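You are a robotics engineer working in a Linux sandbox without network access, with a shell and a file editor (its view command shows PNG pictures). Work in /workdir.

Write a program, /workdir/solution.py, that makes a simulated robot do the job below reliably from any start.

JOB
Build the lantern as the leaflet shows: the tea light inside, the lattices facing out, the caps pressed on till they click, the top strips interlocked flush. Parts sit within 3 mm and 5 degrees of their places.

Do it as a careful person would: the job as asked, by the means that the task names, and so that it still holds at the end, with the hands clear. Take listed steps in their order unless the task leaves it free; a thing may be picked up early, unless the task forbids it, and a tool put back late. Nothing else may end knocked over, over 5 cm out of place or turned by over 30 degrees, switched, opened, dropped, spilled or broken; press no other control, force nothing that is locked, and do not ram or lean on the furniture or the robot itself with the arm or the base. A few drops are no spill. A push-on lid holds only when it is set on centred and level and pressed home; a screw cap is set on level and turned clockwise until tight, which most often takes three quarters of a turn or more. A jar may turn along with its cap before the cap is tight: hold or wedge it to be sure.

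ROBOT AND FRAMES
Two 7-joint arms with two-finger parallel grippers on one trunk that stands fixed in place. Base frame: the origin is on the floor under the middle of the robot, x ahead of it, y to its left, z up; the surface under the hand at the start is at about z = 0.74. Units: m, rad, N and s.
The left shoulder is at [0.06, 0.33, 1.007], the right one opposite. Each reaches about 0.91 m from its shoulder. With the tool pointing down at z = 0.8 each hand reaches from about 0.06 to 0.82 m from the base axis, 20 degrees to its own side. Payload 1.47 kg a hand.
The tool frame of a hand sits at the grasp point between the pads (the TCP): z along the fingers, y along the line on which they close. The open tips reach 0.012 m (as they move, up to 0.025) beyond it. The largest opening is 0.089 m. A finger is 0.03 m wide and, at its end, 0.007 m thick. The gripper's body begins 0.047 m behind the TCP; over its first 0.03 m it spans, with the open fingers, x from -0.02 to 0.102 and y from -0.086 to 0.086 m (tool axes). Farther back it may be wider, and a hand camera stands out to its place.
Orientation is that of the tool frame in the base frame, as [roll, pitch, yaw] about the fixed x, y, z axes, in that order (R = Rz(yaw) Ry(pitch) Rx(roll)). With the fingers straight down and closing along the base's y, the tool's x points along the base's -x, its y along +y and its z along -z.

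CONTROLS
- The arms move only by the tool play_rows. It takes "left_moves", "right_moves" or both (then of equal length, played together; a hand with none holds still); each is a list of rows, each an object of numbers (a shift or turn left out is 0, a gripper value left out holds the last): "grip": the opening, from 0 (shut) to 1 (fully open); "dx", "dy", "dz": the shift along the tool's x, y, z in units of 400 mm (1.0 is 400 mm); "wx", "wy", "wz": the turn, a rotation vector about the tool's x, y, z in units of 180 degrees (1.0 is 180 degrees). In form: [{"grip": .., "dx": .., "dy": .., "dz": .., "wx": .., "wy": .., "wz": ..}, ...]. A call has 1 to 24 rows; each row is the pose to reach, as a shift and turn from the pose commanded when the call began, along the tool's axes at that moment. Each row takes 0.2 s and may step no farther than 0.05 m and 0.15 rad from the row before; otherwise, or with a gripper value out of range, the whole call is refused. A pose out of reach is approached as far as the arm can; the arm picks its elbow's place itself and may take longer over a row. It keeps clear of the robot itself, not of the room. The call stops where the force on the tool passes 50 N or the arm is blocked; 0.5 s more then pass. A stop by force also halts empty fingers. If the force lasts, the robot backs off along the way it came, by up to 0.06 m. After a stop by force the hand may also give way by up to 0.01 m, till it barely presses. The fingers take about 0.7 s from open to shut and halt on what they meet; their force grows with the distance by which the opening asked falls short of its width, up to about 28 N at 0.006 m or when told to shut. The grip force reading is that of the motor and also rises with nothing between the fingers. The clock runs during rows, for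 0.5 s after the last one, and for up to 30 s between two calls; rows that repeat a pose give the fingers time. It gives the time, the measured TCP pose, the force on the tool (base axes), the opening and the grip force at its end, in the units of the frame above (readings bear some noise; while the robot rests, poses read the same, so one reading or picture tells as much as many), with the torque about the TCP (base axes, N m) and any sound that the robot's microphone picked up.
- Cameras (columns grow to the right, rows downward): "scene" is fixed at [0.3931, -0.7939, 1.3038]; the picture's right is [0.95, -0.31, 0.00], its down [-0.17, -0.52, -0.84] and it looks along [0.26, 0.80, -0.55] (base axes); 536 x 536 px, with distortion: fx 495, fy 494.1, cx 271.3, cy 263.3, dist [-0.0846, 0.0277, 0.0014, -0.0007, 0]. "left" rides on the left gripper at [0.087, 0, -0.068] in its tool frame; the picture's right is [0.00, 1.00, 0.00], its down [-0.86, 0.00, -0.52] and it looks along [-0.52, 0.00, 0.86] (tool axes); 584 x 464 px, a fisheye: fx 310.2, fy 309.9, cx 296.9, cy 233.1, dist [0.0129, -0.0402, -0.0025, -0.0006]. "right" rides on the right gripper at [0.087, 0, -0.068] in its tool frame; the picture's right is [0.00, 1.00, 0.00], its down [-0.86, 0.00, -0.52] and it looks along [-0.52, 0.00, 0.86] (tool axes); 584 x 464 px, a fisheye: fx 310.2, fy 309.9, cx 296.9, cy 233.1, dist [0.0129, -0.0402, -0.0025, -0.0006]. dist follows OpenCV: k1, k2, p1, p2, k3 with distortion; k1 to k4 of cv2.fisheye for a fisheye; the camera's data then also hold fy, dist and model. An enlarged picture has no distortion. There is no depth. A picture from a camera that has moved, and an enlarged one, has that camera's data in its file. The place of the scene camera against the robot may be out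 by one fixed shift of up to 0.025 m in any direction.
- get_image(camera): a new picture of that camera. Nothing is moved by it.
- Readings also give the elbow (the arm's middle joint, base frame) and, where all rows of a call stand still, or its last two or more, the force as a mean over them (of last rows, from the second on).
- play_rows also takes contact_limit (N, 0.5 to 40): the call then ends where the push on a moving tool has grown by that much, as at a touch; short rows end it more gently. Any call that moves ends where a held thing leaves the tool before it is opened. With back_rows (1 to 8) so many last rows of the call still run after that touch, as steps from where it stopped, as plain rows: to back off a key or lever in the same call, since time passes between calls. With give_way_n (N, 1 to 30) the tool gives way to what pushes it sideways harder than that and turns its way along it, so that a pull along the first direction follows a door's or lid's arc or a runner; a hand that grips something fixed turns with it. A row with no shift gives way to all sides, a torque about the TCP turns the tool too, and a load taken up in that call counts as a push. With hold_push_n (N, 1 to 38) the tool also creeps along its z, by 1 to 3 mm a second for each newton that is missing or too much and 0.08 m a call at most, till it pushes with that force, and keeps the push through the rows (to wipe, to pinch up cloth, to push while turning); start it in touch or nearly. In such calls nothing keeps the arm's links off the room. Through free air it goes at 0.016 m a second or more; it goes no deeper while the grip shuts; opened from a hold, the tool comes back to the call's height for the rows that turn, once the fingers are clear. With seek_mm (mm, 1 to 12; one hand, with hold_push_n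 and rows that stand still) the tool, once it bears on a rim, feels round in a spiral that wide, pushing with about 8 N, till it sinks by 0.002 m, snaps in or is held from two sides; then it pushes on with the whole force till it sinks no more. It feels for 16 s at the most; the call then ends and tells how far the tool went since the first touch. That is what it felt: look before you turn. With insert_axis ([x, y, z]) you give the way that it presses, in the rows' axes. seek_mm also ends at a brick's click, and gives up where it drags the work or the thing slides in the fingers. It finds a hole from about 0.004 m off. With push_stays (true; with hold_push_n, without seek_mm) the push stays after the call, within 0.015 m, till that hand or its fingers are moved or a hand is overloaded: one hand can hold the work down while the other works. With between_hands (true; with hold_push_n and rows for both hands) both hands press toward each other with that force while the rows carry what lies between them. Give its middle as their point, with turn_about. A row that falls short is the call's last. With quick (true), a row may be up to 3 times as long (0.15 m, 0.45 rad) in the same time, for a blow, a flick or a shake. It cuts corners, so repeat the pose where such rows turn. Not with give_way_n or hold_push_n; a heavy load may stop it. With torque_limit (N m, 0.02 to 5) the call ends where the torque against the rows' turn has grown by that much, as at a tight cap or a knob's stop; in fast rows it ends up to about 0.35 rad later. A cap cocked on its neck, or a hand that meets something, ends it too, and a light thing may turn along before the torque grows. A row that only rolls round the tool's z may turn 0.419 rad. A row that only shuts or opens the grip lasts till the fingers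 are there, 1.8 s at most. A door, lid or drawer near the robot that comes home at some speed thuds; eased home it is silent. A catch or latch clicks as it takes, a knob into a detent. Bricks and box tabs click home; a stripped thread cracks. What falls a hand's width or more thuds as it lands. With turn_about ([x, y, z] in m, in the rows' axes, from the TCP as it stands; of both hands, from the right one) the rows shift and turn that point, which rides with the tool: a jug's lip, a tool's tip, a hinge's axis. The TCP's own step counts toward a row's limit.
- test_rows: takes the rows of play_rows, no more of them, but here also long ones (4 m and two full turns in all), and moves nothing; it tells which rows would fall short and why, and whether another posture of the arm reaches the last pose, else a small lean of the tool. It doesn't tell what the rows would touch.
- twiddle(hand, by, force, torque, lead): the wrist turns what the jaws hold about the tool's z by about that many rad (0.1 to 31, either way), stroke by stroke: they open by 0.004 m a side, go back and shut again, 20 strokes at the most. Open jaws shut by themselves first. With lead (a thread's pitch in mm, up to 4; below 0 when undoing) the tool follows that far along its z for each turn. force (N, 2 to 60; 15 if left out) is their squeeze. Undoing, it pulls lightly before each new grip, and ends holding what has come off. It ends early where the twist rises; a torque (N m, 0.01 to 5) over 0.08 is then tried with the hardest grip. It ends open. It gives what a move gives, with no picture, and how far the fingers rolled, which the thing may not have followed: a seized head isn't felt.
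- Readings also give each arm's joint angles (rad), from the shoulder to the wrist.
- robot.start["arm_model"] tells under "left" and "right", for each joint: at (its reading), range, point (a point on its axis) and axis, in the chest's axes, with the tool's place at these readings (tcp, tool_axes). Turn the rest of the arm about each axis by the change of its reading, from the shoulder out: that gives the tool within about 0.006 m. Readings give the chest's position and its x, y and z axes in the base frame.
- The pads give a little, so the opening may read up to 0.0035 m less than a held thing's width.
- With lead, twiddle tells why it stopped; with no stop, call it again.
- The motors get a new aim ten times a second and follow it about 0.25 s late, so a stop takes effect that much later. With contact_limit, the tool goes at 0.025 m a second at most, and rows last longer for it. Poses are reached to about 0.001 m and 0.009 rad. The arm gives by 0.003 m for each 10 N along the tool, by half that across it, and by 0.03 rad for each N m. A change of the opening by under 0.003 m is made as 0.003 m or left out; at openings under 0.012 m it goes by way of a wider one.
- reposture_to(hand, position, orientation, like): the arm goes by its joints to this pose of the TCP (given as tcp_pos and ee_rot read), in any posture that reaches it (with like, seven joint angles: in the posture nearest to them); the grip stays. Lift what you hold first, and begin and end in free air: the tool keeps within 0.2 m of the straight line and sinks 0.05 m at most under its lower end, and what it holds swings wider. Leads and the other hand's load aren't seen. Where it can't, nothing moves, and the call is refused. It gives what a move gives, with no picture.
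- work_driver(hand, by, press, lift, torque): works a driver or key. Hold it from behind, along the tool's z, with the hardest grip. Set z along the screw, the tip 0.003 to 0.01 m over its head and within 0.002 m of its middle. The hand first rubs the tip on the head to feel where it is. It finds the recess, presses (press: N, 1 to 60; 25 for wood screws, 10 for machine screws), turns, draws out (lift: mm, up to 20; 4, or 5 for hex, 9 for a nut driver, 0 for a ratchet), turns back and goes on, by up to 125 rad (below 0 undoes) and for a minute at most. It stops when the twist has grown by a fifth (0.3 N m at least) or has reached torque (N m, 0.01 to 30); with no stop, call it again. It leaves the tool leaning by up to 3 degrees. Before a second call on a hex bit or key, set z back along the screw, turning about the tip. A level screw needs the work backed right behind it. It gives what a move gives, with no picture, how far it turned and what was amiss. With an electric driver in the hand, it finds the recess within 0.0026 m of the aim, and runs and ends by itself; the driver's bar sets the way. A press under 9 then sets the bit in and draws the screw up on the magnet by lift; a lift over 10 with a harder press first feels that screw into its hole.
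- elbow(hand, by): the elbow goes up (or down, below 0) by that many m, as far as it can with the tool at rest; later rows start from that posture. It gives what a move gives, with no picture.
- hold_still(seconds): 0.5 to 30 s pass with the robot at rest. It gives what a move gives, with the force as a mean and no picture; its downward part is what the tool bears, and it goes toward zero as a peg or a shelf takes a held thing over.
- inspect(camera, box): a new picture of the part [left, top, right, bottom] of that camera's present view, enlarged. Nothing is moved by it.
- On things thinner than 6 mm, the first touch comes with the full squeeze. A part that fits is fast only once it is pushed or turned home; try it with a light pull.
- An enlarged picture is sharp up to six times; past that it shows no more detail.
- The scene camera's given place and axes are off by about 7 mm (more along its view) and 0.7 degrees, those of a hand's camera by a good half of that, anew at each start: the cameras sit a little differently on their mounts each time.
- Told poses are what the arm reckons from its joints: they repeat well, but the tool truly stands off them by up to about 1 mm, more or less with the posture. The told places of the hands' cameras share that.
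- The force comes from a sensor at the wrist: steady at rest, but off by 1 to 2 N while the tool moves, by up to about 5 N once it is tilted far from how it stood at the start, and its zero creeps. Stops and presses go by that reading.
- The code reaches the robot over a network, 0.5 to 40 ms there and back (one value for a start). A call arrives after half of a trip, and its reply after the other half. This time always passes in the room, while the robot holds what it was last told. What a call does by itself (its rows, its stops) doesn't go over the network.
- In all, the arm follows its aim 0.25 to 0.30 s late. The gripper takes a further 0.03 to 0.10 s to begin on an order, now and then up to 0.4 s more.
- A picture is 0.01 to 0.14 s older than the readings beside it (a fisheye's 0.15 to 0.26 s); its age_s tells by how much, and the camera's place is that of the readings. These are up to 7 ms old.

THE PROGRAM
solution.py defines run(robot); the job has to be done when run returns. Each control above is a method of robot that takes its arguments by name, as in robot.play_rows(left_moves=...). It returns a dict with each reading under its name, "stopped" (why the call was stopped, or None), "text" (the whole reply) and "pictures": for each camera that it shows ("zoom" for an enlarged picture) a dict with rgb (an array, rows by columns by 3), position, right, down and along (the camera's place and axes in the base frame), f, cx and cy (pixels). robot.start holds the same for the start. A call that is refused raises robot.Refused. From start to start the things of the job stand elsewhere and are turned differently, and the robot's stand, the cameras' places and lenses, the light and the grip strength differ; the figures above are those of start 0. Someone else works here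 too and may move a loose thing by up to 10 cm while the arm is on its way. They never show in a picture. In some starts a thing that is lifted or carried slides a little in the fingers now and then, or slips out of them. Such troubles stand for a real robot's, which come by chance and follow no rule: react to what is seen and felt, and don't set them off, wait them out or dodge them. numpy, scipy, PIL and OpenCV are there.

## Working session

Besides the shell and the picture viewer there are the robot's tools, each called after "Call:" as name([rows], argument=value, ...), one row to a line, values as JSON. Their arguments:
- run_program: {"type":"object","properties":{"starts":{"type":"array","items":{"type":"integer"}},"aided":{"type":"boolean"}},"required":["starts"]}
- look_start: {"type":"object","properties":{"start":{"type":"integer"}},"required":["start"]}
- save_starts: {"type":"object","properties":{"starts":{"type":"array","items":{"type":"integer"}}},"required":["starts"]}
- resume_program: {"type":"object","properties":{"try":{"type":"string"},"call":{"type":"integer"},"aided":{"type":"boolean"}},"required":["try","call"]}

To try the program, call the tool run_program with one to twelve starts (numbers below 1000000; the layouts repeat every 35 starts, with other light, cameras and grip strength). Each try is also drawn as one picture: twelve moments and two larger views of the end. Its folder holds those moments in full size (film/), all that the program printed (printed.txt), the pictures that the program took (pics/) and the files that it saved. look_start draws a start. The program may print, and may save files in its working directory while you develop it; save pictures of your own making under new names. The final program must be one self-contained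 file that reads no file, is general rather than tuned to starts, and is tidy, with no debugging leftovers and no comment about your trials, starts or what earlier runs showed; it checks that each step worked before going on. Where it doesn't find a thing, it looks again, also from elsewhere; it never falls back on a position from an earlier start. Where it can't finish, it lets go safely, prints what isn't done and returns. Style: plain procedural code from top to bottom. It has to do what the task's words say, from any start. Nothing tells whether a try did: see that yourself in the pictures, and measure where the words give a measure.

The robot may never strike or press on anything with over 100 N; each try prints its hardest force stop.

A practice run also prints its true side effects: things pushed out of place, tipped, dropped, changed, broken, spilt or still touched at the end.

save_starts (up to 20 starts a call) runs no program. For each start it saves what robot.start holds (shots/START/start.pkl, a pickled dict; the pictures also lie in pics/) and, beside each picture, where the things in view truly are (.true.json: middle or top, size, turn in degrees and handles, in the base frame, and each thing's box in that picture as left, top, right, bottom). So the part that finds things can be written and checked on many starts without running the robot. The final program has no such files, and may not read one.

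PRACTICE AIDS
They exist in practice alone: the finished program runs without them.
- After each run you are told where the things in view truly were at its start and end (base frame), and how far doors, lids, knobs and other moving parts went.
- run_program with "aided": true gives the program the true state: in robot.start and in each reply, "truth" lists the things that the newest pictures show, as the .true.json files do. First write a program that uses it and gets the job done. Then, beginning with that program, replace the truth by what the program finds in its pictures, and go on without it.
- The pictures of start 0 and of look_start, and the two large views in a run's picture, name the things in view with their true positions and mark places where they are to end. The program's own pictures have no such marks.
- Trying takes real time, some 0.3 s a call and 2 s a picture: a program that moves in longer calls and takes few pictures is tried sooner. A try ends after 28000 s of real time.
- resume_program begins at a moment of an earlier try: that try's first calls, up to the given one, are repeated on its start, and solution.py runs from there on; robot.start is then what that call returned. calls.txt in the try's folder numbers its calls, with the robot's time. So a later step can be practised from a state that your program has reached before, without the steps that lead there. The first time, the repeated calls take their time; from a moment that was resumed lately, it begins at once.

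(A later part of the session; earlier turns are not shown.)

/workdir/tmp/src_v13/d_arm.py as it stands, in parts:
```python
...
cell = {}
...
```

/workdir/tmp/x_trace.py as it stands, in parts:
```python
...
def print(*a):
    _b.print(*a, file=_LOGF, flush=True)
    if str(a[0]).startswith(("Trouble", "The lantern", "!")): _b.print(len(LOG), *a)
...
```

```bash
cd /workdir && cat src/d_arm.py src/g_move.py src/e_map.py
```

```text
# ---------------------------------------------------------------- the arms

HANDS = ("left", "right")
DOWN = np.diag([-1.0, 1.0, -1.0])
FULL_OPENING = 0.0888
UPPER_ARM, FOREARM, FOREARM_BEND, WRIST_OFFSET, WRIST_TO_TCP = 0.2977, 0.351, 0.2225, 0.0763, 0.2467

# What is known of the robot and the table; filled in by begin() and kept up to date as the work goes on.
cell = {}


class Trouble(Exception):
    """A step did not work out."""


def call(name, **arguments):
    try:
        reply = getattr(cell["robot"], name)(**arguments)
    except cell["robot"].Refused as refusal:
        raise Trouble("%s was refused: %s" % (name, refusal))
    if "left_tcp_pos" in reply:
        cell["reading"] = reply
    cell["snaps"] += str(reply.get("heard")).count("snap")
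    return reply


def other_hand(hand):
    return HANDS[hand == "left"]


def tool(hand):
    reading = cell["reading"]
    return pose(reading[hand + "_tcp_pos"], Rotation.from_euler("xyz", reading[hand + "_ee_rot"]).as_matrix())


def opening(hand):
    return cell["reading"][hand + "_width"]


def aim(position, yaw, lean=(0.0, 0.0)):
    """A tool pose: fingers down, turned by yaw, then leant so that they point along lean (rad) as well."""
    return pose(position, turn((lean[1], -lean[0], 0)) @ turn(UP * yaw) @ DOWN)


def yaw_and_lean(hand, T):
    """The reverse of aim(). The yaw is counted so that the wrist's stop is never crossed between two poses."""
    fingers = T[:3, 2]
    lean = unit(fingers[:2]) * np.arccos(np.clip(-fingers[2], -1, 1))
    yaw = yaw_of(turn((-lean[1], lean[0], 0)) @ T[:3, :3] @ DOWN)
    out = T[:3, 3] - WRIST_TO_TCP * fingers - cell["shoulder"][hand]
    bearing = np.arctan2(out[1], out[0])
    return bearing + (yaw - bearing) % (2 * np.pi), lean


def arm_posture(hand, poses):
    """For tool poses: the middle of the wrist, the way from there to the tool's axis, and the angle from fingers to forearm."""
    fingers = poses[..., :3, 2]
    out = poses[..., :3, 3] - WRIST_TO_TCP * fingers - cell["shoulder"][hand]
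    across = unit(out - dot(out, fingers)[..., None] * fingers)
    out = out - WRIST_OFFSET * across
    stretch = np.linalg.norm(out, axis=-1)
    at_wrist = np.arccos(np.clip((FOREARM ** 2 + stretch ** 2 - UPPER_ARM ** 2) / (2 * FOREARM * stretch), -1, 1))
    return cell["shoulder"][hand] + out, across, np.arctan2(dot(out, across), dot(out, fingers)) - at_wrist


def ease(hand, poses):
    """How far the arm is from its limits at these tool poses: below 0 is too near them, 1 or more is comfortable."""
    wrist, across, slope = arm_posture(hand, poses)
    stretch = np.linalg.norm(wrist - cell["shoulder"][hand], axis=-1)
    roll_room = np.arccos(np.clip(-dot(poses[..., :3, 0], across), -1, 1))
    elbow_room = np.linalg.norm(wrist - cell["shoulder"][other_hand(hand)], axis=-1)
    misses = [np.linalg.norm((poses - T) * (0.15, 0.15, 0.15, 1), axis=(-2, -1)) / 0.02 - 2 for T in cell["missed"][hand]]
    return np.min([(0.642 - stretch) / 0.06, (stretch - 0.2) / 0.06, (slope - FOREARM_BEND - 0.15) / 0.4,
                   (roll_room - 0.75) / 0.5, (wrist[..., 0] - 0.17) / 0.06, (elbow_room - 0.25) / 0.06] + misses, axis=0)


def between(hand, start, end, step=0.04, swing=0.12):
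    """Poses from start (left out) to end, in steps of at most that length and turn."""
    (yaw0, lean0), (yaw1, lean1) = yaw_and_lean(hand, start), yaw_and_lean(hand, end)
    shift = end[:3, 3] - start[:3, 3]
    count = max(1, int(np.ceil(max(np.linalg.norm(shift) / step, (abs(yaw1 - yaw0) + np.linalg.norm(lean1 - lean0)) / swing))))
    return [aim(start[:3, 3] + f * shift, yaw0 + f * (yaw1 - yaw0), lean0 + f * (lean1 - lean0))
            for f in np.arange(1, count + 1) / count]


def play(hand, poses, width=None, **options):
    """Send the tool through the poses and keep track of its commanded pose. Returns why it was stopped, or None."""
    for first in range(0, len(poses), 24):
        chunk, start = poses[first:first + 24], cell["command"][hand]
        steps = [to_vector(inverse(start) @ T) / ([0.4] * 3 + [np.pi] * 3) for T in chunk]
        rows = [dict(zip(("dx", "dy", "dz", "wx", "wy", "wz"), step.tolist())) for step in steps]
        if width is not None:
            rows[0]["grip"] = float(np.clip(width / FULL_OPENING, 0, 1))
        stopped = call("play_rows", **{hand + "_moves": rows}, **options)["stopped"]
        cell["command"][hand] = chunk[-1]
        if stopped:
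            way = unit(chunk[-1][:3, 3] - start[:3, 3])
            on_line = shifted(start, way * dot(tool(hand)[:3, 3] - start[:3, 3], way))
            cell["command"][hand] = on_line if "line" in stopped else tool(hand)
            return stopped
    return None


# ---------------------------------------------------------------- moving without touching

def tip_reach(width):
    """How far the finger tips stand beyond the TCP at this opening."""
    return 0.0253 - 0.055 + np.sqrt(0.055 ** 2 - (width / 2 - 0.0095) ** 2)


def gripper_boxes(width):
    w, tip = width / 2 / MM, tip_reach(width) / MM
    boxes = [box(-22, 22, -52, 52, -80, -47), box(-38, 38, -52, 52, -150, -80), box(-58, -35, -20, 20, -120, -80),
             box(76, 106, -16, 16, -95, -58), box(35, 100, -15, 15, -125, -80), box(-50, 50, -50, 50, -300, -150)]
    for s in (1, -1):
        boxes += [box(-15, 15, s * w, s * (w + 7), tip - 38, tip), box(-11, 11, s * w, s * (w + 15), tip - 50, tip - 8),
                  box(-11, 11, s * w, s * (w + 30), tip - 60, tip - 33), box(-11, 11, s * w, s * (w + 48), -85, tip - 48)]
    return boxes


def solid(part):
    return placed(part["pose"], SHAPES[part["kind"]]["boxes"])


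def obstacles(*spared):
    """The boxes of all that stands on the table, and of the table itself."""
    boxes = [cell["top"]] + cell["fixtures"]
    for part in cell["parts"]:
        if not part.get("lost") and not any(part is other for other in spared):
            boxes += solid(part)
    return boxes


def gaps(poses, boxes, others):
    """For each pose, how far the boxes that ride with it stay from the other boxes (0.03 m at most)."""
    if len(poses) > 400:
        return np.concatenate([gaps(poses[k:k + 400], boxes, others) for k in range(0, len(poses), 400)])
    A, a = np.asarray(poses)[:, None] @ np.array([T for T, _ in boxes]), np.array([half for _, half in boxes])
    B, b = np.array([T for T, _ in others]), np.array([half for _, half in others])
    middles = np.einsum("mji,nkmj->nkmi", B[:, :3, :3], A[:, :, None, :3, 3] - B[:, :3, 3])
    rough = np.linalg.norm(np.maximum(abs(middles) - b, 0), axis=-1) - np.linalg.norm(a, axis=1)[:, None]
    n, k, m = np.nonzero(rough < 0.03)
    own = A[n, k, :3, :3].transpose(0, 2, 1) @ B[m, :3, :3]
    crossed = unit(np.cross(np.eye(3)[:, None], own[:, None])).reshape(-1, 9, 3)
    axes = np.concatenate([np.broadcast_to(np.eye(3), own.shape), own, crossed], axis=1)
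    apart = abs(dot(axes, middles[n, k, m, None])) - dot(abs(axes), b[m, None]) - dot(abs(axes @ own.transpose(0, 2, 1)), a[k, None])
    result = np.full(len(A), 0.03)
    np.minimum.at(result, n, np.where(dot(axes, axes) > 0.5, apart, -1).max(axis=1, initial=-1))
    return result


def room(hand, poses, width, others, load=()):
    """The clearance at each pose of the hand, its load, the wrist and the forearm, which bows out to the arm's own side."""
    poses, forearms = np.array(poses), np.array(poses)
    wrist, across, slope = arm_posture(hand, poses)
    along = np.cos(slope)[:, None] * poses[:, :3, 2] + np.sin(slope)[:, None] * across
    hinge = np.cross(across, poses[:, :3, 2])
    forearms[:, :3] = np.stack([along, hinge, np.cross(along, hinge), wrist], axis=-1)
    arm = [box(*[-50, 50] * 3), box(-200, 40, 0, 95 if hand == "left" else -95, -40, 40)]
    return np.minimum(gaps(poses, gripper_boxes(width) + list(load), others), gaps(forearms, arm, others))


def find_way(hand, start, goal, width, others, load):
    """Poses to pass on the way to the goal (the last of them), or None."""
    ends = np.array([start, goal])
    end_room, end_ease = room(hand, ends, width, others, load), ease(hand, ends)

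    def free(stops, slack):
        poses = np.array([T for a, b in zip([start] + stops, stops) for T in between(hand, a, b, 0.012, 0.07)])
        if ease(hand, poses).min() < min(0.05, end_ease.min() - 0.02):
            return False
        from_ends = np.linalg.norm((poses[:, None] - ends) * (0.07, 0.07, 0.07, 1), axis=(-2, -1))
        least = np.maximum(end_room - slack, np.minimum(end_room - 0.001, 0.0015))
        needed = np.minimum(0.018, (least + 0.2 * np.maximum(from_ends - 0.03 - 5 * slack, 0)).min(axis=1))
        return all((room(hand, poses[k::4], width, others, load) > needed[k::4]).all() for k in range(min(4, len(poses))))

    def raised(T, height, spread):
        yaw, lean = yaw_and_lean(hand, T)
        inward = unit((cell["shoulder"][hand] - T[:3, 3]) * (1, 1, 0))
        place = np.r_[T[:2, 3], max(height, T[2, 3])] + spread * (0.1 * random.random() * inward + random.normal(0, 0.03, 3))
        return aim(place, yaw, lean * (1 - spread * random.random()) - spread * 0.4 * random.random() * inward[:2])

    random = np.random.default_rng(0)
    lowest = min(start[2, 3], goal[2, 3])
    ways = [[goal]]
    if hand in cell["held"] and start[2, 3] < cell["table"] + 0.1 < goal[2, 3]:  # A part is carried no higher than it has to be.
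        for share, rise in itertools.product((0.75, 0.6, 0.45, 0.3), (0.01, 0.04)):
            over = between(hand, raised(start, goal[2, 3] + rise, 0), raised(goal, goal[2, 3] + rise, 0), 0.01)
            ways.append([shifted(start, UP * (0.01 + rise)), over[int(share * len(over))], over[-1], goal])
    ways += [[raised(start, z, 0), raised(goal, z, 0), goal] for z in np.arange(lowest + 0.03, 1.15, 0.03)]
    ways += [[raised(start, z, spread), raised(goal, z, spread), goal]
             for spread in np.linspace(0.1, 1.5, 150) for z in [random.uniform(lowest, 1.17)]]
    return next((stops for slack in (0.001, 0.004, 0.012) for stops in ways if free(stops, slack)), None)


def load_of(hand):
    held = cell["held"].get(hand)
    return placed(held["grip"], SHAPES[held["kind"]]["boxes"]) if held else []


def way_to(hand, goal, width=None):
    """A free way for the hand and its load while the fingers go to that opening, or None."""
    closing = [] if width is None or width > opening(hand) else gripper_boxes(width)[6:]
    return find_way(hand, cell["command"][hand], goal, max(opening(hand), width or 0), obstacles(cell["held"].get(hand)), load_of(hand) + closing)


def follow(hand, stops, width=None):
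    """Take the hand along a way. Returns whether it got to its end."""
    stopped = play(hand, [T for a, b in zip([cell["command"][hand]] + stops, stops) for T in between(hand, a, b) + [b]], width)
    miss = to_vector(inverse(cell["command"][hand]) @ tool(hand))
    astray = np.linalg.norm(miss[:3]) > 0.008 or np.linalg.norm(miss[3:]) > 0.04
    cell["command"][hand] = cell["command"][hand] @ from_vector(miss * (1 if astray else 0.4))
    check_hold(hand)
    return not stopped and not astray


def winding(hand):
    """How far the shoulder's first joint is turned from the middle of its range."""
    return abs(cell["reading"][hand + "_joint angles"][0])


def park(hand):
    """Take the hand out to the side, and unwind its shoulder there if need be: at once, or else bit by bit."""
    T, side = PARKED[hand], 1 if hand == "left" else -1
    if np.linalg.norm(tool(hand) - T) > 0.1:
        stops = way_to(hand, T)
        if stops is None:
            raise Trouble("no free way for the %s hand" % hand)
        follow(hand, stops)
    relaxed, share = np.array([0, -0.4, 0.65 * side, 1.9, 0.25 * side, 1.55, 0]), 1.0
    for _ in range(6):
        if winding(hand) < 1.0 and np.linalg.norm(tool(hand) - T) < 0.1:
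            break
        angles = np.array(cell["reading"][hand + "_joint angles"])
        print("  unwind", hand, angles, share)
        try:
            call("reposture_to", hand=hand, position=T[:3, 3].tolist(), orientation=Rotation.from_matrix(T[:3, :3]).as_euler("xyz").tolist(),
                 like=(angles + share * (relaxed - angles)).tolist())
            cell["command"][hand], share = tool(hand), 1.0
        except Trouble:
            share /= 2
        check_hold(hand)


def travel(hand, goal, width=None):
    """Take the hand to the goal, with the other one out of the way. A goal that it misses is shunned from then on.
    The fingers go to that opening under way; in the open, if they have no room for it here; at once, if they are too wide for the goal."""
    park(other_hand(hand))
    for again in (False, True):
        if again or winding(hand) > 1.6 or width is not None and room(hand, [cell["command"][hand]], width, obstacles())[0] < 0:
            park(hand)
        if width is not None and width < opening(hand) - 0.003 and room(hand, [goal], opening(hand), obstacles())[0] < 0.01:
            set_opening(hand, width)
        stops = way_to(hand, goal, width)
        if stops is None:
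            break
        if follow(hand, stops, width):
            return
    cell["missed"][hand].append(goal)
    raise Trouble("the %s hand does not get there" % hand)


def nudge(hand, change):
    """Move the hand a little, by a shift and turn in the base frame."""
    goal = change @ cell["command"][hand]
    play(hand, between(hand, cell["command"][hand], goal, 0.012, 0.05) + [goal])
    check_hold(hand)


def feel(hand, shift, force, step=0.005):
    """Go straight on by the shift, in steps that long, and stop at a touch of that force. Returns whether there was one."""
    count = int(np.linalg.norm(shift) / step) + 1
    stopped = play(hand, [shifted(cell["command"][hand], shift * (k + 1) / count) for k in range(count)], contact_limit=force)
    check_hold(hand)
    return bool(stopped)


def set_opening(hand, width):
    play(hand, [cell["command"][hand]], width)


def check_hold(hand):
    """Keep track of the held part, and notice if it has left the fingers."""
    part = cell["held"].get(hand)
    if part:
        part["pose"] = tool(hand) @ part["grip"]
        if opening(hand) < part["thickness"] - 4 * MM or "held thing" in (cell["reading"]["stopped"] or ""):
            del cell["held"][hand]
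            part["lost"] = True
            raise Trouble("the %s is not in the fingers" % part["kind"])


PARKED = {"left": aim((0.33, 0.6, 1.12), np.pi + 0.7), "right": aim((0.33, -0.6, 1.12), np.pi - 0.7)}


# ---------------------------------------------------------------- the table, seen from above

MAP_CORNER, MAP_STEP, MAP_SIZE = np.array([0.2, -0.75]), 2 * MM, (450, 800)


def map_points(z, every=1):
    """The places of the map's cells; rows go along x, columns along y."""
    cells = np.moveaxis(np.mgrid[:MAP_SIZE[0]:every, :MAP_SIZE[1]:every], 0, -1)
    return np.dstack([MAP_CORNER + cells * MAP_STEP, np.full(cells.shape[:2], z)])


def tints(picture):
    """Per pixel: how much redder it is than the green table top, how surely it shows that top (above 0: it does),
    and how much bluer and brighter it is."""
    if "tints" not in picture:
        image = cv2.GaussianBlur(picture["rgb"].astype(np.float32), (0, 0), 0.8)
        logs = np.log(image + 8)
        red, blue, bright = logs[..., 0] - logs[..., 1], logs[..., 2] - logs[..., 1], logs[..., 1]
        lit = (image[..., 1] > 36) & (image[..., 0] < 245)
        green = lit & (red < -0.04) & (blue < -0.03) & (red + blue < -0.15)
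        if green.mean() > 0.02:
            cell["green"] = [np.median(tint[green]) for tint in (red, blue, bright)]
        red, blue, bright = (tint - usual for tint, usual in zip((red, blue, bright), cell["green"]))
        bare = np.minimum(0.065 - 0.5 * (red + blue), 0.19 - red)
        picture["tints"] = np.dstack([red, np.where(lit, bare, -0.05), blue, bright]).astype(np.float16)
    return picture["tints"].astype(np.float32)


def from_above(picture, image, points, outside):
    uv = project(picture, points).astype(np.float32)
    return cv2.remap(image, uv, None, cv2.INTER_LINEAR, borderMode=cv2.BORDER_CONSTANT, borderValue=(outside,) * 3)


def calibrate(pictures, table):
    """Find how a hand's camera really sits on its mount, and the table's height: they are right
    when the mottle of the table top agrees between all the pictures."""
    count = len(pictures)
    prior = np.zeros((6 * count + 1,) * 2)
    prior[:-1, :-1] = (np.kron(np.ones((count, count)), np.diag([4 * MM] * 3 + [0.007] * 3) ** 2)
                       + np.kron(np.eye(count), np.diag([0.3 * MM] * 3 + [0.001] * 3) ** 2))
    prior[-1, -1] = (10 * MM) ** 2
    state = np.zeros(6 * count + 1)
    for blur in (3.0, 3.0, 2.0, 2.0, 1.2, 1.2, 1.0, 1.0):
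        points = map_points(table + state[-1], 2)
        mottles, weights = [], []
        for k, picture in enumerate(pictures):
            picture["camera"] = told_camera(picture) @ from_vector(state[6 * k:6 * k + 6])
            red, bare = np.moveaxis(from_above(picture, cv2.GaussianBlur(tints(picture)[..., :2], (0, 0), 1), points, -1), -1, 0)
            steep = unit(picture["camera"][:3, 3] - points)[..., 2] > 0.55
            good = ndimage.binary_erosion((bare > 0.015) & steep, iterations=2).astype(float)
            fine, coarse = (ndimage.gaussian_filter(red * good, s) / (ndimage.gaussian_filter(good, s) + 1e-6) for s in (blur, 3 * blur))
            mottles.append(fine - coarse)
            weights.append(ndimage.binary_erosion(good, iterations=int(2 * blur) + 1))
        mottles, weights = np.array(mottles), np.array(weights, float)
        shares = weights / np.maximum(weights.sum(0), 1)
        slope_x, slope_y = ((shares * g).sum(0) for g in np.gradient(mottles, 2 * MAP_STEP, axis=(1, 2)))
        errors = (mottles - (shares * mottles).sum(0)) * weights
        normal, gradient, mean = np.zeros_like(prior), np.zeros_like(state), np.zeros((*slope_x.shape, len(state)), np.float32)
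        for k, picture in enumerate(pictures):
            rays, axes = points - picture["camera"][:3, 3], picture["camera"][:3, :3]
            slope = np.dstack([slope_x, slope_y, -(slope_x * rays[..., 0] + slope_y * rays[..., 1]) / rays[..., 2]])
            change = np.dstack([-slope @ axes, -np.cross(rays, slope) @ axes, slope[..., 2]]) * weights[k][..., None]
            own = np.r_[6 * k:6 * k + 6, len(state) - 1]
            normal[np.ix_(own, own)] += np.tensordot(change, change, ((0, 1), (0, 1)))
            gradient[own] += np.tensordot(errors[k], change, 2)
            mean[..., own] += change * np.sqrt(shares[k])[..., None]
        normal -= sum(row.T @ row.astype(float) for row in mean)
        variance = 10 * blur ** 2 * (errors ** 2).sum() / weights.sum()
        state -= np.linalg.solve(normal / variance + np.linalg.inv(prior), gradient / variance + np.linalg.solve(prior, state))
    return from_vector(state[:-1].reshape(count, 6).mean(0)), table + state[-1]
```

```bash
cd /workdir && ls runs | tail -20; ls runs/066_start980023 | head; cat runs/066_start980023/printed.txt | head -60; sed -n 268,335p runs/066_start980023/calls.txt | cut -c1-220
```

```text
065_start945012
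065_start945015
065_start945016
065_start945017
065_start945020
065_start945021
066_start945001
066_start980001
066_start980003
066_start980018
066_start980023
066_start980024
066_start980025
066_start980026
066_start980028
066_start980031
066_start980032
066_start980034
067_start980034
068_start980023
calls.txt
film
film.png
pics
printed.txt
solution.py
Trouble: the cap is not in the fingers
Trouble: the fingers get no hold of the cap
Trouble: the fingers get no hold of the cap
Trouble: the fingers get no hold of the cap
Trouble: the fingers get no hold of the cap
Trouble: the fingers get no hold of the cap
The lantern is not finished: gave up on fit next
Not fitted: cap, lower strip, upper strip
Caps not pressed home: 4
268 492.0 s play_rows
269 492.0 s inspect
270 495.5 s play_rows
271 496.7 s reposture_to
272 503.5 s play_rows
273 504.5 s play_rows
274 504.5 s inspect
275 505.6 s play_rows
276 507.7 s play_rows
277 508.9 s play_rows
278 514.3 s play_rows
279 515.1 s play_rows
280 515.1 s get_image
281 519.7 s play_rows
282 519.7 s get_image
283 524.3 s play_rows
284 524.4 s get_image
285 529.2 s play_rows
286 529.2 s get_image
287 533.2 s play_rows
288 533.2 s get_image
289 538.0 s play_rows
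290 538.0 s get_image
291 539.9 s play_rows
292 539.9 s get_image
293 544.5 s play_rows
294 544.5 s get_image
295 549.5 s play_rows
296 551.8 s reposture_to
297 555.0 s play_rows
298 555.0 s get_image
299 559.6 s play_rows
300 559.6 s get_image
301 564.2 s play_rows
302 564.2 s get_image
303 568.2 s play_rows
304 568.2 s get_image
305 572.3 s play_rows
306 572.3 s get_image
307 577.1 s play_rows
308 577.1 s get_image
309 578.9 s play_rows
310 578.9 s get_image
311 583.5 s play_rows
312 583.6 s get_image
313 599.4 s play_rows
314 604.5 s play_rows
315 604.5 s inspect
316 605.9 s play_rows
317 605.9 s inspect
318 609.6 s play_rows
319 609.6 s inspect
320 612.2 s play_rows
321 612.2 s inspect
322 647.6 s play_rows
323 649.0 s play_rows
324 650.9 s reposture_to
325 656.1 s play_rows
326 656.1 s inspect
327 657.2 s play_rows
328 659.0 s play_rows
329 659.9 s play_rows
330 660.9 s play_rows
331 665.1 s play_rows
332 665.2 s inspect
333 666.6 s play_rows
334 666.6 s inspect
335 667.9 s play_rows
```

```bash
cd /workdir && ls tmp/*.py | tr '\n' ' '; cat tmp/x_resume.py tmp/x_one.py tmp/r1.py tmp/build.sh; ls runs/053_start408; grep -n "cap" src/b_shapes.py
```

```text
tmp/base.py tmp/calls.py tmp/dev.py tmp/drops.py tmp/e.py tmp/e1.py tmp/e2.py tmp/ed.py tmp/ends.py tmp/final.py tmp/final_036.py tmp/final_054.py tmp/final_060.py tmp/final_064.py tmp/final_066.py tmp/metro.py tmp/mock.py tmp/mont.py tmp/msum.py tmp/p.py tmp/p1.py tmp/p2.py tmp/p3.py tmp/p4.py tmp/r1.py tmp/stats.py tmp/t1.py tmp/t10.py tmp/t11.py tmp/t12.py tmp/t13.py tmp/t14.py tmp/t15.py tmp/t16.py tmp/t2.py tmp/t20.py tmp/t21.py tmp/t22.py tmp/t23.py tmp/t24.py tmp/t25.py tmp/t26.py tmp/t3.py tmp/t30.py tmp/t31.py tmp/t32.py tmp/t33.py tmp/t34.py tmp/t35.py tmp/t36.py tmp/t37.py tmp/t38.py tmp/t39.py tmp/t4.py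 tmp/t40.py tmp/t41.py tmp/t42.py tmp/t43.py tmp/t43b.py tmp/t44.py tmp/t45.py tmp/t46.py tmp/t47.py tmp/t48.py tmp/t5.py tmp/t50.py tmp/t51.py tmp/t52.py tmp/t53.py tmp/t54.py tmp/t55.py tmp/t56.py tmp/t57.py tmp/t58.py tmp/t59.py tmp/t6.py tmp/t60.py tmp/t7.py tmp/t70.py tmp/t71.py tmp/t72.py tmp/t8.py tmp/t9.py tmp/tools.py tmp/x_drop.py tmp/x_log.py tmp/x_main.py tmp/x_one.py tmp/x_resume.py tmp/x_small.py tmp/x_survey.py tmp/x_trace.py 
def restore(robot, run, k=-1):
    import glob
    f = sorted(glob.glob("/workdir/runs/%s/snap_*.pkl" % run))[k] if k < 0 else "/workdir/runs/%s/snap_%04d.pkl" % (run, k)
    cell.update(pickle.load(open(f, "rb")))
    cell.update(robot=robot, reading=robot.start); cell.setdefault("backdrop", cell.get("colours")); note_table(cell["area"]); cell["leaflet"] = [B for B in cell["fixtures"] if abs(B[1][1] - 0.212) < 1e-6]; cell.setdefault("missed", {h: [] for h in HANDS})
    r = call("hold_still", seconds=0.5)
    for h in HANDS: cell["command"][h] = tool(h)
def say(*a): print("!", *a)
def F(h): return np.array(cell["reading"][h + "_contact_force"])
def true(name, near_xy, camera="scene"):
    r = call("get_image", camera=camera)
    c = [t for t in r["truth"] if name in t["name"]]
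    t = min(c, key=lambda t: np.linalg.norm(np.array(t["centre"][:2]) - near_xy)); say(t["centre"], t["yaw"], t["tilt"], t["foot_top_z"]); return t

def recover_one(robot, run, k, kind="panel", steps=8):
    restore(robot, run, k)
    P = [p for p in cell["parts"] if p.get("lost") is False and "seat" not in p and p["kind"] == kind][0]
    def step():
        advance(P) or (drag_to_edge(P) if kind == "panel" else drag_clear(P))
    try:
        for _ in range(steps):
            if "seat" not in P: attempt(step)
    except Trouble as t: say(t)
    say("seated" if "seat" in P else "not seated")
_set_opening = set_opening
def set_opening(hand, width):
    slanted = width == CAGE or abs(opening(hand) - CAGE) < 0.002
    if slanted: call("get_image", camera=hand)
    _set_opening(hand, width)
    if slanted: call("get_image", camera=hand); call("get_image", camera="scene")
def run(robot):
    recover_one(robot, "043_start317", 477, "cap", 10)
#!/bin/bash
# usage: build.sh [extra files appended]
cd /workdir; cat src/*.py "$@" > solution.py; python3 -c "import ast;ast.parse(open('solution.py').read())"
calls.txt
film
film.png
fits.pkl
log.pkl
ov_001.jpg
ov_002.jpg
ov_003.jpg
ov_004.jpg
ov_005.jpg
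ov_006.jpg
ov_007.jpg
ov_008.jpg
ov_009.jpg
ov_010.jpg
ov_011.jpg
ov_012.jpg
ov_013.jpg
ov_014.jpg
ov_015.jpg
ov_016.jpg
ov_017.jpg
ov_018.jpg
ov_019.jpg
ov_020.jpg
ov_021.jpg
ov_022.jpg
ov_023.jpg
ov_024.jpg
ov_025.jpg
ov_026.jpg
ov_027.jpg
ov_028.jpg
ov_029.jpg
ov_030.jpg
ov_031.jpg
ov_032.jpg
ov_033.jpg
ov_034.jpg
ov_035.jpg
ov_036.jpg
ov_037.jpg
ov_038.jpg
ov_039.jpg
ov_040.jpg
ov_041.jpg
ov_042.jpg
ov_043.jpg
ov_044.jpg
ov_045.jpg
ov_046.jpg
ov_047.jpg
ov_048.jpg
ov_049.jpg
ov_050.jpg
ov_051.jpg
ov_052.jpg
ov_053.jpg
ov_054.jpg
ov_055.jpg
ov_056.jpg
ov_057.jpg
ov_058.jpg
ov_059.jpg
ov_060.jpg
ov_061.jpg
ov_062.jpg
ov_063.jpg
ov_064.jpg
ov_065.jpg
ov_066.jpg
ov_067.jpg
ov_068.jpg
ov_069.jpg
ov_070.jpg
ov_071.jpg
ov_072.jpg
ov_073.jpg
ov_074.jpg
ov_075.jpg
ov_076.jpg
ov_077.jpg
ov_078.jpg
ov_079.jpg
ov_080.jpg
ov_081.jpg
ov_082.jpg
ov_083.jpg
ov_084.jpg
ov_085.jpg
ov_086.jpg
ov_087.jpg
ov_088.jpg
ov_089.jpg
ov_090.jpg
ov_091.jpg
ov_092.jpg
ov_093.jpg
ov_094.jpg
ov_095.jpg
pics
printed.txt
snap_0004.pkl
snap_0037.pkl
snap_0083.pkl
snap_0097.pkl
snap_0113.pkl
snap_0130.pkl
snap_0147.pkl
snap_0165.pkl
snap_0183.pkl
snap_0206.pkl
snap_0228.pkl
snap_0249.pkl
snap_0265.pkl
snap_0284.pkl
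snap_0302.pkl
snap_0317.pkl
snap_0334.pkl
snap_0343.pkl
snap_0352.pkl
snap_0361.pkl
snap_0371.pkl
snap_0392.pkl
snap_0410.pkl
snap_0426.pkl
snap_0446.pkl
solution.py
trace.txt
124:def cap_shape():
140:          "frame": frame_shape(), "cap": cap_shape(), "lower strip": strip_shape(True), "upper strip": strip_shape(False)}
```

```bash
cd /workdir && sed -n 118,140p src/b_shapes.py; cat runs/068_start980023/printed.txt; cat tmp/x_log.py tmp/x_main.py; grep -n -i "cap" runs/053_start408/printed.txt | head -30; cat src/k_lost.py | sed -n 1,365p | grep -n "def " 
```

```text
    boxes = []
    for k in range(4):
        boxes += placed(level(0, 0, 0, k * np.pi / 2), [box(42, 70, -70, 70, 0, 14)])
    return shape(edges, boxes, 2.5)


def cap_shape():
    edges = lathe([(10, 0), (10, 11.5), (9.6, 13.6), (8.6, 15.5), (7, 17), (5, 18.2), (2.6, 18.9), (0.3, 19.2)], rims=(True, False))
    return shape(edges, round_boxes(10, 0, 14) + round_boxes(6, 14, 18), 1.5)


def strip_shape(notches_up):
    side = [(56, -8), (56, 8)]
    for x in (21, -21):
        side += [(x + 4.3, 8), (x + 4.3, 0), (x - 4.3, 0), (x - 4.3, 8)]
    side = np.array(side + [(-56, 8), (-56, -8)], float) * (1 if notches_up else -1) + (0, 8)
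    kept = (0, 8) if notches_up else (8, 16)
    boxes = [box(-56, 56, -4, 4, *kept)] + [box(a, b, -4, 4, 0, 16) for a, b in ((-56, -25.3), (-16.7, 16.7), (25.3, 56))]
    return shape(prism(side, -4, 4, 1.0), boxes, 2.0, turn((np.pi / 2, 0, 0)))


SHAPES = {"base": base_shape(), "light": light_shape(), "post": post_shape(), "panel": panel_shape(),
          "frame": frame_shape(), "cap": cap_shape(), "lower strip": strip_shape(True), "upper strip": strip_shape(False)}
time_s: 507.7
left_tcp_pos: [0.3302, 0.6002, 1.1201]
left_ee_rot: [3.141, 0.0, 0.702]
left_contact_force: [0.2, 0.0, -0.1]
left_width: 0.0423
left_finger_force: 0.1
left_elbow: [0.0279, 0.3072, 1.3021]
right_tcp_pos: [0.8619, -0.048, 0.7744]
right_ee_rot: [3.141, -0.789, 0.0]
right_contact_force: [-0.8, -1.6, -0.3]
right_width: 0.0339
right_finger_force: 0.0
right_elbow: [0.3421, -0.233, 1.0131]

import pickle, time as _time
LOG, WALL = [], {}
class Spy:
    def __init__(self, robot): self._r = robot; self.start = robot.start; self.Refused = robot.Refused
    def __getattr__(self, name):
        def f(**a):
            t = _time.time(); r = getattr(self._r, name)(**a); WALL[name] = WALL.get(name, 0) + _time.time() - t
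            q = {k: v for k, v in r.items() if k != 'pictures'}
            LOG.append((name, a, q)); return r
        return f
_run = run
def run(robot):
    np.set_printoptions(precision=2, suppress=True, linewidth=170)
    try: _run(Spy(robot))
    finally: pickle.dump(LOG, open('log.pkl', 'wb'))

import pickle, time as _t
_T0 = _t.time()
def snap(name):
    pickle.dump({k: v for k, v in cell.items() if k not in ("robot", "reading")}, open("snap_%04d.pkl" % len(LOG), "wb"))
    print("== call", len(LOG), name, "t=%.0f" % cell["reading"]["time_s"], "wall=%.0f" % (_t.time() - _T0))
_tidy_up = tidy_up
def tidy_up():
    snap("step")
    _tidy_up()
11:def sight_lines(picture):
21:def expected_view(picture):
39:def colour_bins(picture):
44:def learn_colours(pictures):
55:def evidence(kind, pictures, points):
82:def grid(low, high, step):
86:def middle_of(kind):
91:def size_of(kind):
96:def body_points(kind, count=120):
104:def likely_spots(part, pictures):
117:def likely_poses(kind, pictures, spot):
125:    def filling(middles, turns):
129:    def climb(middles, turns, shifts, swings, counts):
158:def poses_on_base(pictures):
178:def turned_over(kind, T):
185:def fit_views(part, guess, pictures, search, level_only=False):
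197:def hole_seen(T, pictures):
209:def best_pose(part, guesses, pictures):
217:    def worth(fit):
239:def resting(kind, rotation, at=(0, 0)):
245:def laid(kind, T, up):
251:def nearest_rest(kind, T):
256:def settled(kind, T):
262:def head_up(kind, T):
267:def upright(part):
271:def study(part, guess, surveyed=()):
293:def adopt(part, worth, T, close, surveyed=()):
309:def examine(part):
314:def ground_cells(boxes, margin):
323:def find_lantern(pictures):
336:def find_part(part, pictures):
353:def find_again():
```

```bash
cd /workdir && ls runs/066_start980023/pics | sed -n 1,400p | tr '\n' ' ' | tail -c 1800; ls runs/066_start980023/film
```

```text
g 162_zoom.json 162_zoom.png 164_zoom.json 164_zoom.png 171_zoom.json 171_zoom.png 174_zoom.json 174_zoom.png 180_zoom.json 180_zoom.png 183_zoom.json 183_zoom.png 191_zoom.json 191_zoom.png 193_zoom.json 193_zoom.png 199_zoom.json 199_zoom.png 202_zoom.json 202_zoom.png 209_zoom.json 209_zoom.png 212_zoom.json 212_zoom.png 220_zoom.json 220_zoom.png 223_zoom.json 223_zoom.png 229_zoom.json 229_zoom.png 231_zoom.json 231_zoom.png 235_zoom.json 235_zoom.png 242_zoom.json 242_zoom.png 246_zoom.json 246_zoom.png 253_zoom.json 253_zoom.png 256_zoom.json 256_zoom.png 259_zoom.json 259_zoom.png 266_zoom.json 266_zoom.png 268_zoom.json 268_zoom.png 276_zoom.json 276_zoom.png 279_zoom.json 279_zoom.png 281_zoom.json 281_zoom.png 289_zoom.json 289_zoom.png 291_zoom.json 291_zoom.png 297_zoom.json 297_zoom.png 300_zoom.json 300_zoom.png 306_zoom.json 306_zoom.png 311_zoom.json 311_zoom.png 317_right.json 317_right.png 320_right.json 320_right.png 322_right.json 322_right.png 324_right.json 324_right.png 326_right.json 326_right.png 328_right.json 328_right.png 330_right.json 330_right.png 332_right.json 332_right.png 337_left.json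 337_left.png 339_left.json 339_left.png 341_left.json 341_left.png 343_left.json 343_left.png 345_left.json 345_left.png 347_left.json 347_left.png 350_left.json 350_left.png 352_left.json 352_left.png 355_zoom.json 355_zoom.png 357_zoom.json 357_zoom.png 360_zoom.json 360_zoom.png 362_zoom.json 362_zoom.png 368_zoom.json 368_zoom.png 374_zoom.json 374_zoom.png 376_zoom.json 376_zoom.png 382_zoom.json 382_zoom.png 385_zoom.json 385_zoom.png 391_zoom.json 391_zoom.png 394_zoom.json 394_zoom.png 400_zoom.json 400_zoom.png 403_zoom.json 403_zoom.png 409_zoom.json 409_zoom.png 412_zoom.json 412_zoom.png 414_zoom.json 414_zoom.png 420_zoom.json 420_zoom.png 00_0s.png
01_34s.png
02_66s.png
03_123s.png
04_163s.png
05_204s.png
06_255s.png
07_318s.png
08_396s.png
09_520s.png
10_648s.png
11_798s.png
```

```bash
cd /workdir && python - <<'E'
from PIL import Image
d='runs/066_start980023/pics/'
ims=[Image.open(d+n).convert('RGB') for n in ['311_zoom.png','355_zoom.png','357_zoom.png','360_zoom.png','362_zoom.png','306_zoom.png']]
W=500
out=Image.new('RGB',(W*3,W*2))
for k,i in enumerate(ims):
    i.thumbnail((W,W)); out.paste(i,((k%3)*W,(k//3)*W))
out.save('tmp/v.png')
E
cat runs/053_start408/printed.txt | sed -n 1,400p | grep -n -E "cap|width|== call" | sed -n 25,70p
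```

```text
(no output)
```

View /workdir/tmp/v.png

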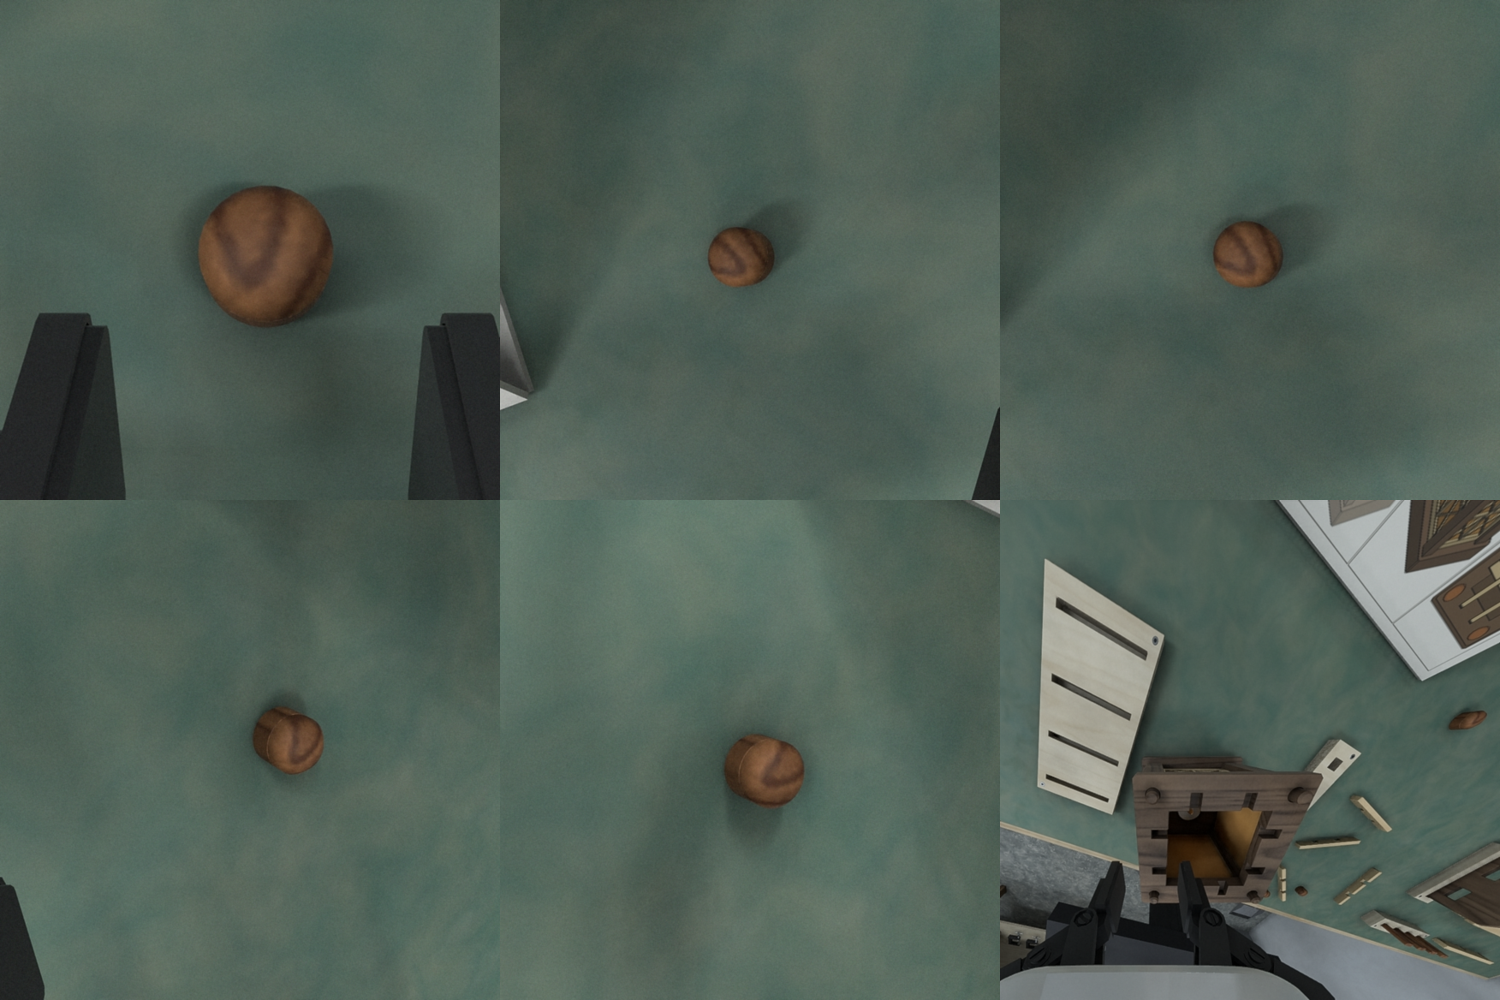

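```bash
cd /workdir && cat runs/066_start980023/pics/311_zoom.json; echo; cat src/h_look.py | sed -n 1,130p
```

```text
{"position": [0.8472, -0.0463, 0.9072], "right": [0.0005, -1.0, 0.0039], "down": [-0.9714, -0.0014, -0.2377], "along": [0.2377, -0.0037, -0.9714], "f": 1233.2, "cx": 326.0, "cy": 193.4, "age_s": 0.174}


# ---------------------------------------------------------------- looking

# Where the left hand surveys the table from: x, y, z, yaw in degrees, lean along x and y. The right hand mirrors them.
SURVEY = [(0.38, 0.54, 1.10, 0, 0.55, 0), (0.58, 0.56, 1.06, 100, 0.1, 0), (0.68, 0.46, 1.10, 0, 0.55, 0),
          (0.60, 0.30, 1.08, 80, 0.3, 0.35), (0.66, 0.18, 1.10, 0, 0.55, 0), (0.52, 0.14, 1.06, -100, 0, 0),
          (0.42, 0.16, 1.10, -100, 0, -0.5), (0.45, 0.33, 1.06, 0, -0.1, 0)]
KIT = {"base": 1, "light": 1, "post": 4, "panel": 4, "frame": 1, "cap": 4, "lower strip": 4}


def begin(robot):
    start = robot.start
    cell.update(robot=robot, reading=start, table=0.74, parts=[], fixtures=[], held={}, snaps=0, surveys=0, green=(-0.2, -0.1, 4.8),
                missed={hand: [] for hand in HANDS}, shoulder={}, mount={}, camera_fix={}, command={}, lens=start["pictures"], top=box(250, 1350, -1500, 1500, 640, 740))
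    for hand in HANDS:
        cell["shoulder"][hand] = np.array(start["chest position"]) + start["arm_model"][hand]["point"][0]
        cell["command"][hand] = tool(hand)
    for hand in HANDS:
        centre_wrist(hand)
        play(hand, between(hand, cell["command"][hand], PARKED[hand]), FULL_OPENING)


def centre_wrist(hand):
    """Rise clear of the table and roll the tool to the middle of the last joint's range."""
    model = cell["robot"].start["arm_model"][hand]
    roll = -cell["reading"][hand + "_joint angles"][6] * np.sign(np.dot(model["axis"][6], model["tool_axes"][2]))
    start = cell["command"][hand]
    rise = max(0.0, 1.09 - start[2, 3])
    play(hand, [shifted(start, UP * rise * f) for f in np.linspace(0.2, 1, 5)]
         + [shifted(start, UP * rise) @ level(0, 0, 0, roll * f) for f in np.linspace(0, 1, 16)[1:]])


def survey():
    """Picture the whole table with both hands, each time from other places, and set their cameras right by these pictures."""
    pictures, tables = [], []
    wander = np.random.default_rng(cell["surveys"]).uniform(-1, 1, 3) * (0.02, 0.03, 15) * (cell["surveys"] > 0)
    cell["surveys"] += 1
    for hand, side in (("right", -1), ("left", 1)):
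        own, mounts = [], []
        for x, y, z, yaw, lean_x, lean_y in np.array(SURVEY) + (wander[0], wander[1], 0, wander[2], 0, 0):
            travel(hand, aim((x, 0.065 + side * (y - 0.065), z), np.pi + side * yaw * DEG, (lean_x, side * lean_y)), FULL_OPENING)
            own.append(call("get_image", camera=hand)["pictures"][hand])
            own[-1]["screens"] = finger_screens(tool(hand), opening(hand))
            mounts.append(to_vector(inverse(tool(hand)) @ told_camera(own[-1])))
        cell["mount"][hand] = from_vector(np.mean(mounts, axis=0))
        cell["camera_fix"][hand], table = calibrate(own, cell["table"])
        pictures += own
        tables.append(table)
    if not cell["parts"]:
        cell["table"] = np.mean(tables)
    return pictures


def take_stock():
    """List what stands on the table."""
    pictures = survey()
    cell["parts"], cell["fixtures"] = find_things(pictures)
    missing = [kind for kind, count in KIT.items() for _ in range(count - len(of_kind(kind)))]
    if missing and (cell["surveys"] < 3 or not all(of_kind(kind) for kind in KIT)):
        raise Trouble("not seen: " + ", ".join(missing))
    cell["colours"] = cell["latest colours"] = learn_colours(pictures)
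    for strip in of_kind("lower strip"):
        tell_notches(strip, pictures)
    for post in of_kind("post"):
        tell_grooves(post, pictures)
    for panel in of_kind("panel"):
        tell_lattice(panel, pictures)
    cell["parts"] += [dict(kind=kind, pose=the_base()["pose"], lost=True) for kind in missing]


def finger_screens(T, width):
    """The pieces of a hand that stand in its own camera's view."""
    boxes = gripper_boxes(width)
    return placed(T, boxes[:1] + boxes[6:], 0.8 * MM)


def corners(boxes):
    signs = np.array(list(itertools.product((-1, 1), repeat=3)))
    return np.concatenate([apply(T, signs * half) for T, half in boxes])


def look(hand, points):
    """A picture from the hand's camera as it stands, enlarged as far as these points allow."""
    lens = cell["lens"][hand]
    told, fix = tool(hand) @ cell["mount"][hand], cell["camera_fix"][hand]
    local = apply(inverse(told @ fix), points)
    uv, size = pixels(lens, local), np.array(lens["rgb"].shape[1::-1])
    spare = np.minimum(lens["f"] * 0.01 / np.linalg.norm(local, axis=1)[:, None], 30)
    low, high = np.maximum((uv - spare).min(axis=0), 0), np.minimum((uv + spare).max(axis=0), size)
    half = max((high - low).max() / 2, 70)
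    if half > 200:
        picture = call("get_image", camera=hand)["pictures"][hand]
    else:
        middle = np.clip((low + high) / 2, half, size - half)
        picture = call("inspect", camera=hand, box=np.r_[middle - half, middle + half].astype(int).tolist())["pictures"]["zoom"]
    told[:3, 3] = picture["position"]
    picture["camera"] = told @ fix @ inverse(told) @ told_camera(picture)
    picture["tool"] = told @ inverse(cell["mount"][hand])
    picture["screens"] = finger_screens(picture["tool"], opening(hand))
    return picture


def screens_for(picture, *parts):
    """All that may hide some of these parts."""
    close = [other for other in cell["parts"] if not other.get("lost") and not any(other is part for part in parts)
             and np.linalg.norm(other["pose"][:2, 3] - parts[0]["pose"][:2, 3]) < 0.25]
    return picture.get("screens", []) + [B for other in close for B in solid(other)] + cell["fixtures"]


def best_fit(picture, form, guess, spread, screens, pivot=None):
    """Fit a shape near the guess, and search ever more widely as long as it matches badly. Returns its pose and match."""
    T, match = fit_shape(picture, form, guess, spread, screens, pivot, search=False)
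    for scale, good in ((1, 0.97), (2.5, 0.8)):
        if match < good:
            other, other_match = fit_shape(picture, form, guess, scale * np.array(spread), screens, pivot)
            if other_match > match + 0.02 * scale:
                T, match = other, other_match
    trace(picture, form, screens, guess, T, match, pivot)
    return T, match


def better_fit(picture, form, T, match, guesses, spread, screens, pivot=None):
    """The pose and match given, unless a fit from one of the other guesses is clearly better."""
    for guess in guesses:
        other, other_match = fit_shape(picture, form, guess, spread, screens, pivot)
        if other_match > match + 0.04:
            T, match = other, other_match
    trace(picture, form, screens, guesses[0], T, match, pivot)
    return T, match
```

```bash
cd /workdir && cat > tmp/x_stop.py <<'E'

_fit_next = fit_next
class Done(BaseException): pass
def fit_next(kind):
    if kind == "cap":
        cell["capcount"] = cell.get("capcount", 0) + 1
        if cell["capcount"] > 2: raise Done()
    _fit_next(kind)
_run2 = run
def run(robot):
    try: _run2(robot)
    except Done: print("stopped early")
E
bash tmp/build.sh tmp/x_main.py tmp/x_trace.py tmp/x_log.py tmp/x_stop.py
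```

```text
(no output)
```

Call:
run_program(starts=[980023], aided=true)

```text
start 980023: the program ran to its end; ended at 684 s after 352 calls; force stops 0; side effects: none; picture: runs/069_start980023/film.png
truly, at the start (base frame, m): lantern base middle [0.759, 0.208, 0.751], turned 103.0 degrees; battery tea light middle [0.483, 0.218, 0.76], turned 150.0 degrees; grooved post middle [0.57, 0.08, 0.826], turned -180.0 degrees; lattice panel middle [0.58, 0.43, 0.806], turned -90.0 degrees; notched strip middle [0.6, -0.22, 0.748], turned -171.0 degrees; grooved post middle [0.635, 0.08, 0.826], turned 90.0 degrees; lattice panel middle [0.64, 0.43, 0.806], turned -90.0 degrees; notched strip middle [0.561, 0.292, 0.748], turned 151.0 degrees; grooved post middle [0.7, 0.08, 0.826], turned 90.0 degrees; lattice panel middle [0.7, 0.43, 0.806], turned -90.0 degrees; notched strip middle [0.662, -0.044, 0.748], turned -61.0 degrees; grooved post middle [0.765, 0.08, 0.826], turned -180.0 degrees; lattice panel middle [0.76, 0.43, 0.806], turned -90.0 degrees; notched strip middle [0.736, -0.064, 0.748], turned -99.0 degrees; lantern top frame middle [0.726, 0.606, 0.747], turned 5.0 degrees; cherry cap middle [0.573, 0.213, 0.749], turned -176.0 degrees
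truly, at the end (base frame, m): lantern base middle [0.622, 0.255, 0.751], turned 112.0 degrees; battery tea light middle [0.623, 0.255, 0.776], turned 142.0 degrees; grooved post middle [0.551, 0.285, 0.83], turned -68.0 degrees; lattice panel middle [0.643, 0.204, 0.824], turned 22.0 degrees; notched strip middle [0.6, -0.22, 0.748], turned -171.0 degrees; grooved post middle [0.652, 0.327, 0.83], turned -158.0 degrees; lattice panel middle [0.673, 0.276, 0.824], turned 112.0 degrees; notched strip middle [0.54, -0.048, 0.748], turned -135.0 degrees; grooved post middle [0.592, 0.183, 0.83], turned 22.0 degrees; lattice panel middle [0.572, 0.235, 0.824], turned -68.0 degrees; notched strip middle [0.662, -0.044, 0.748], turned -61.0 degrees; grooved post middle [0.694, 0.225, 0.83], turned 112.0 degrees; lattice panel middle [0.601, 0.306, 0.824], turned -157.0 degrees; notched strip middle [0.736, -0.064, 0.748], turned -99.0 degrees; lantern top frame middle [0.623, 0.255, 0.894], turned -68.0 degrees; cherry cap middle [0.55, 0.286, 0.912], turned 88.0 degrees
287 Trouble: the cap is not in the fingers
```

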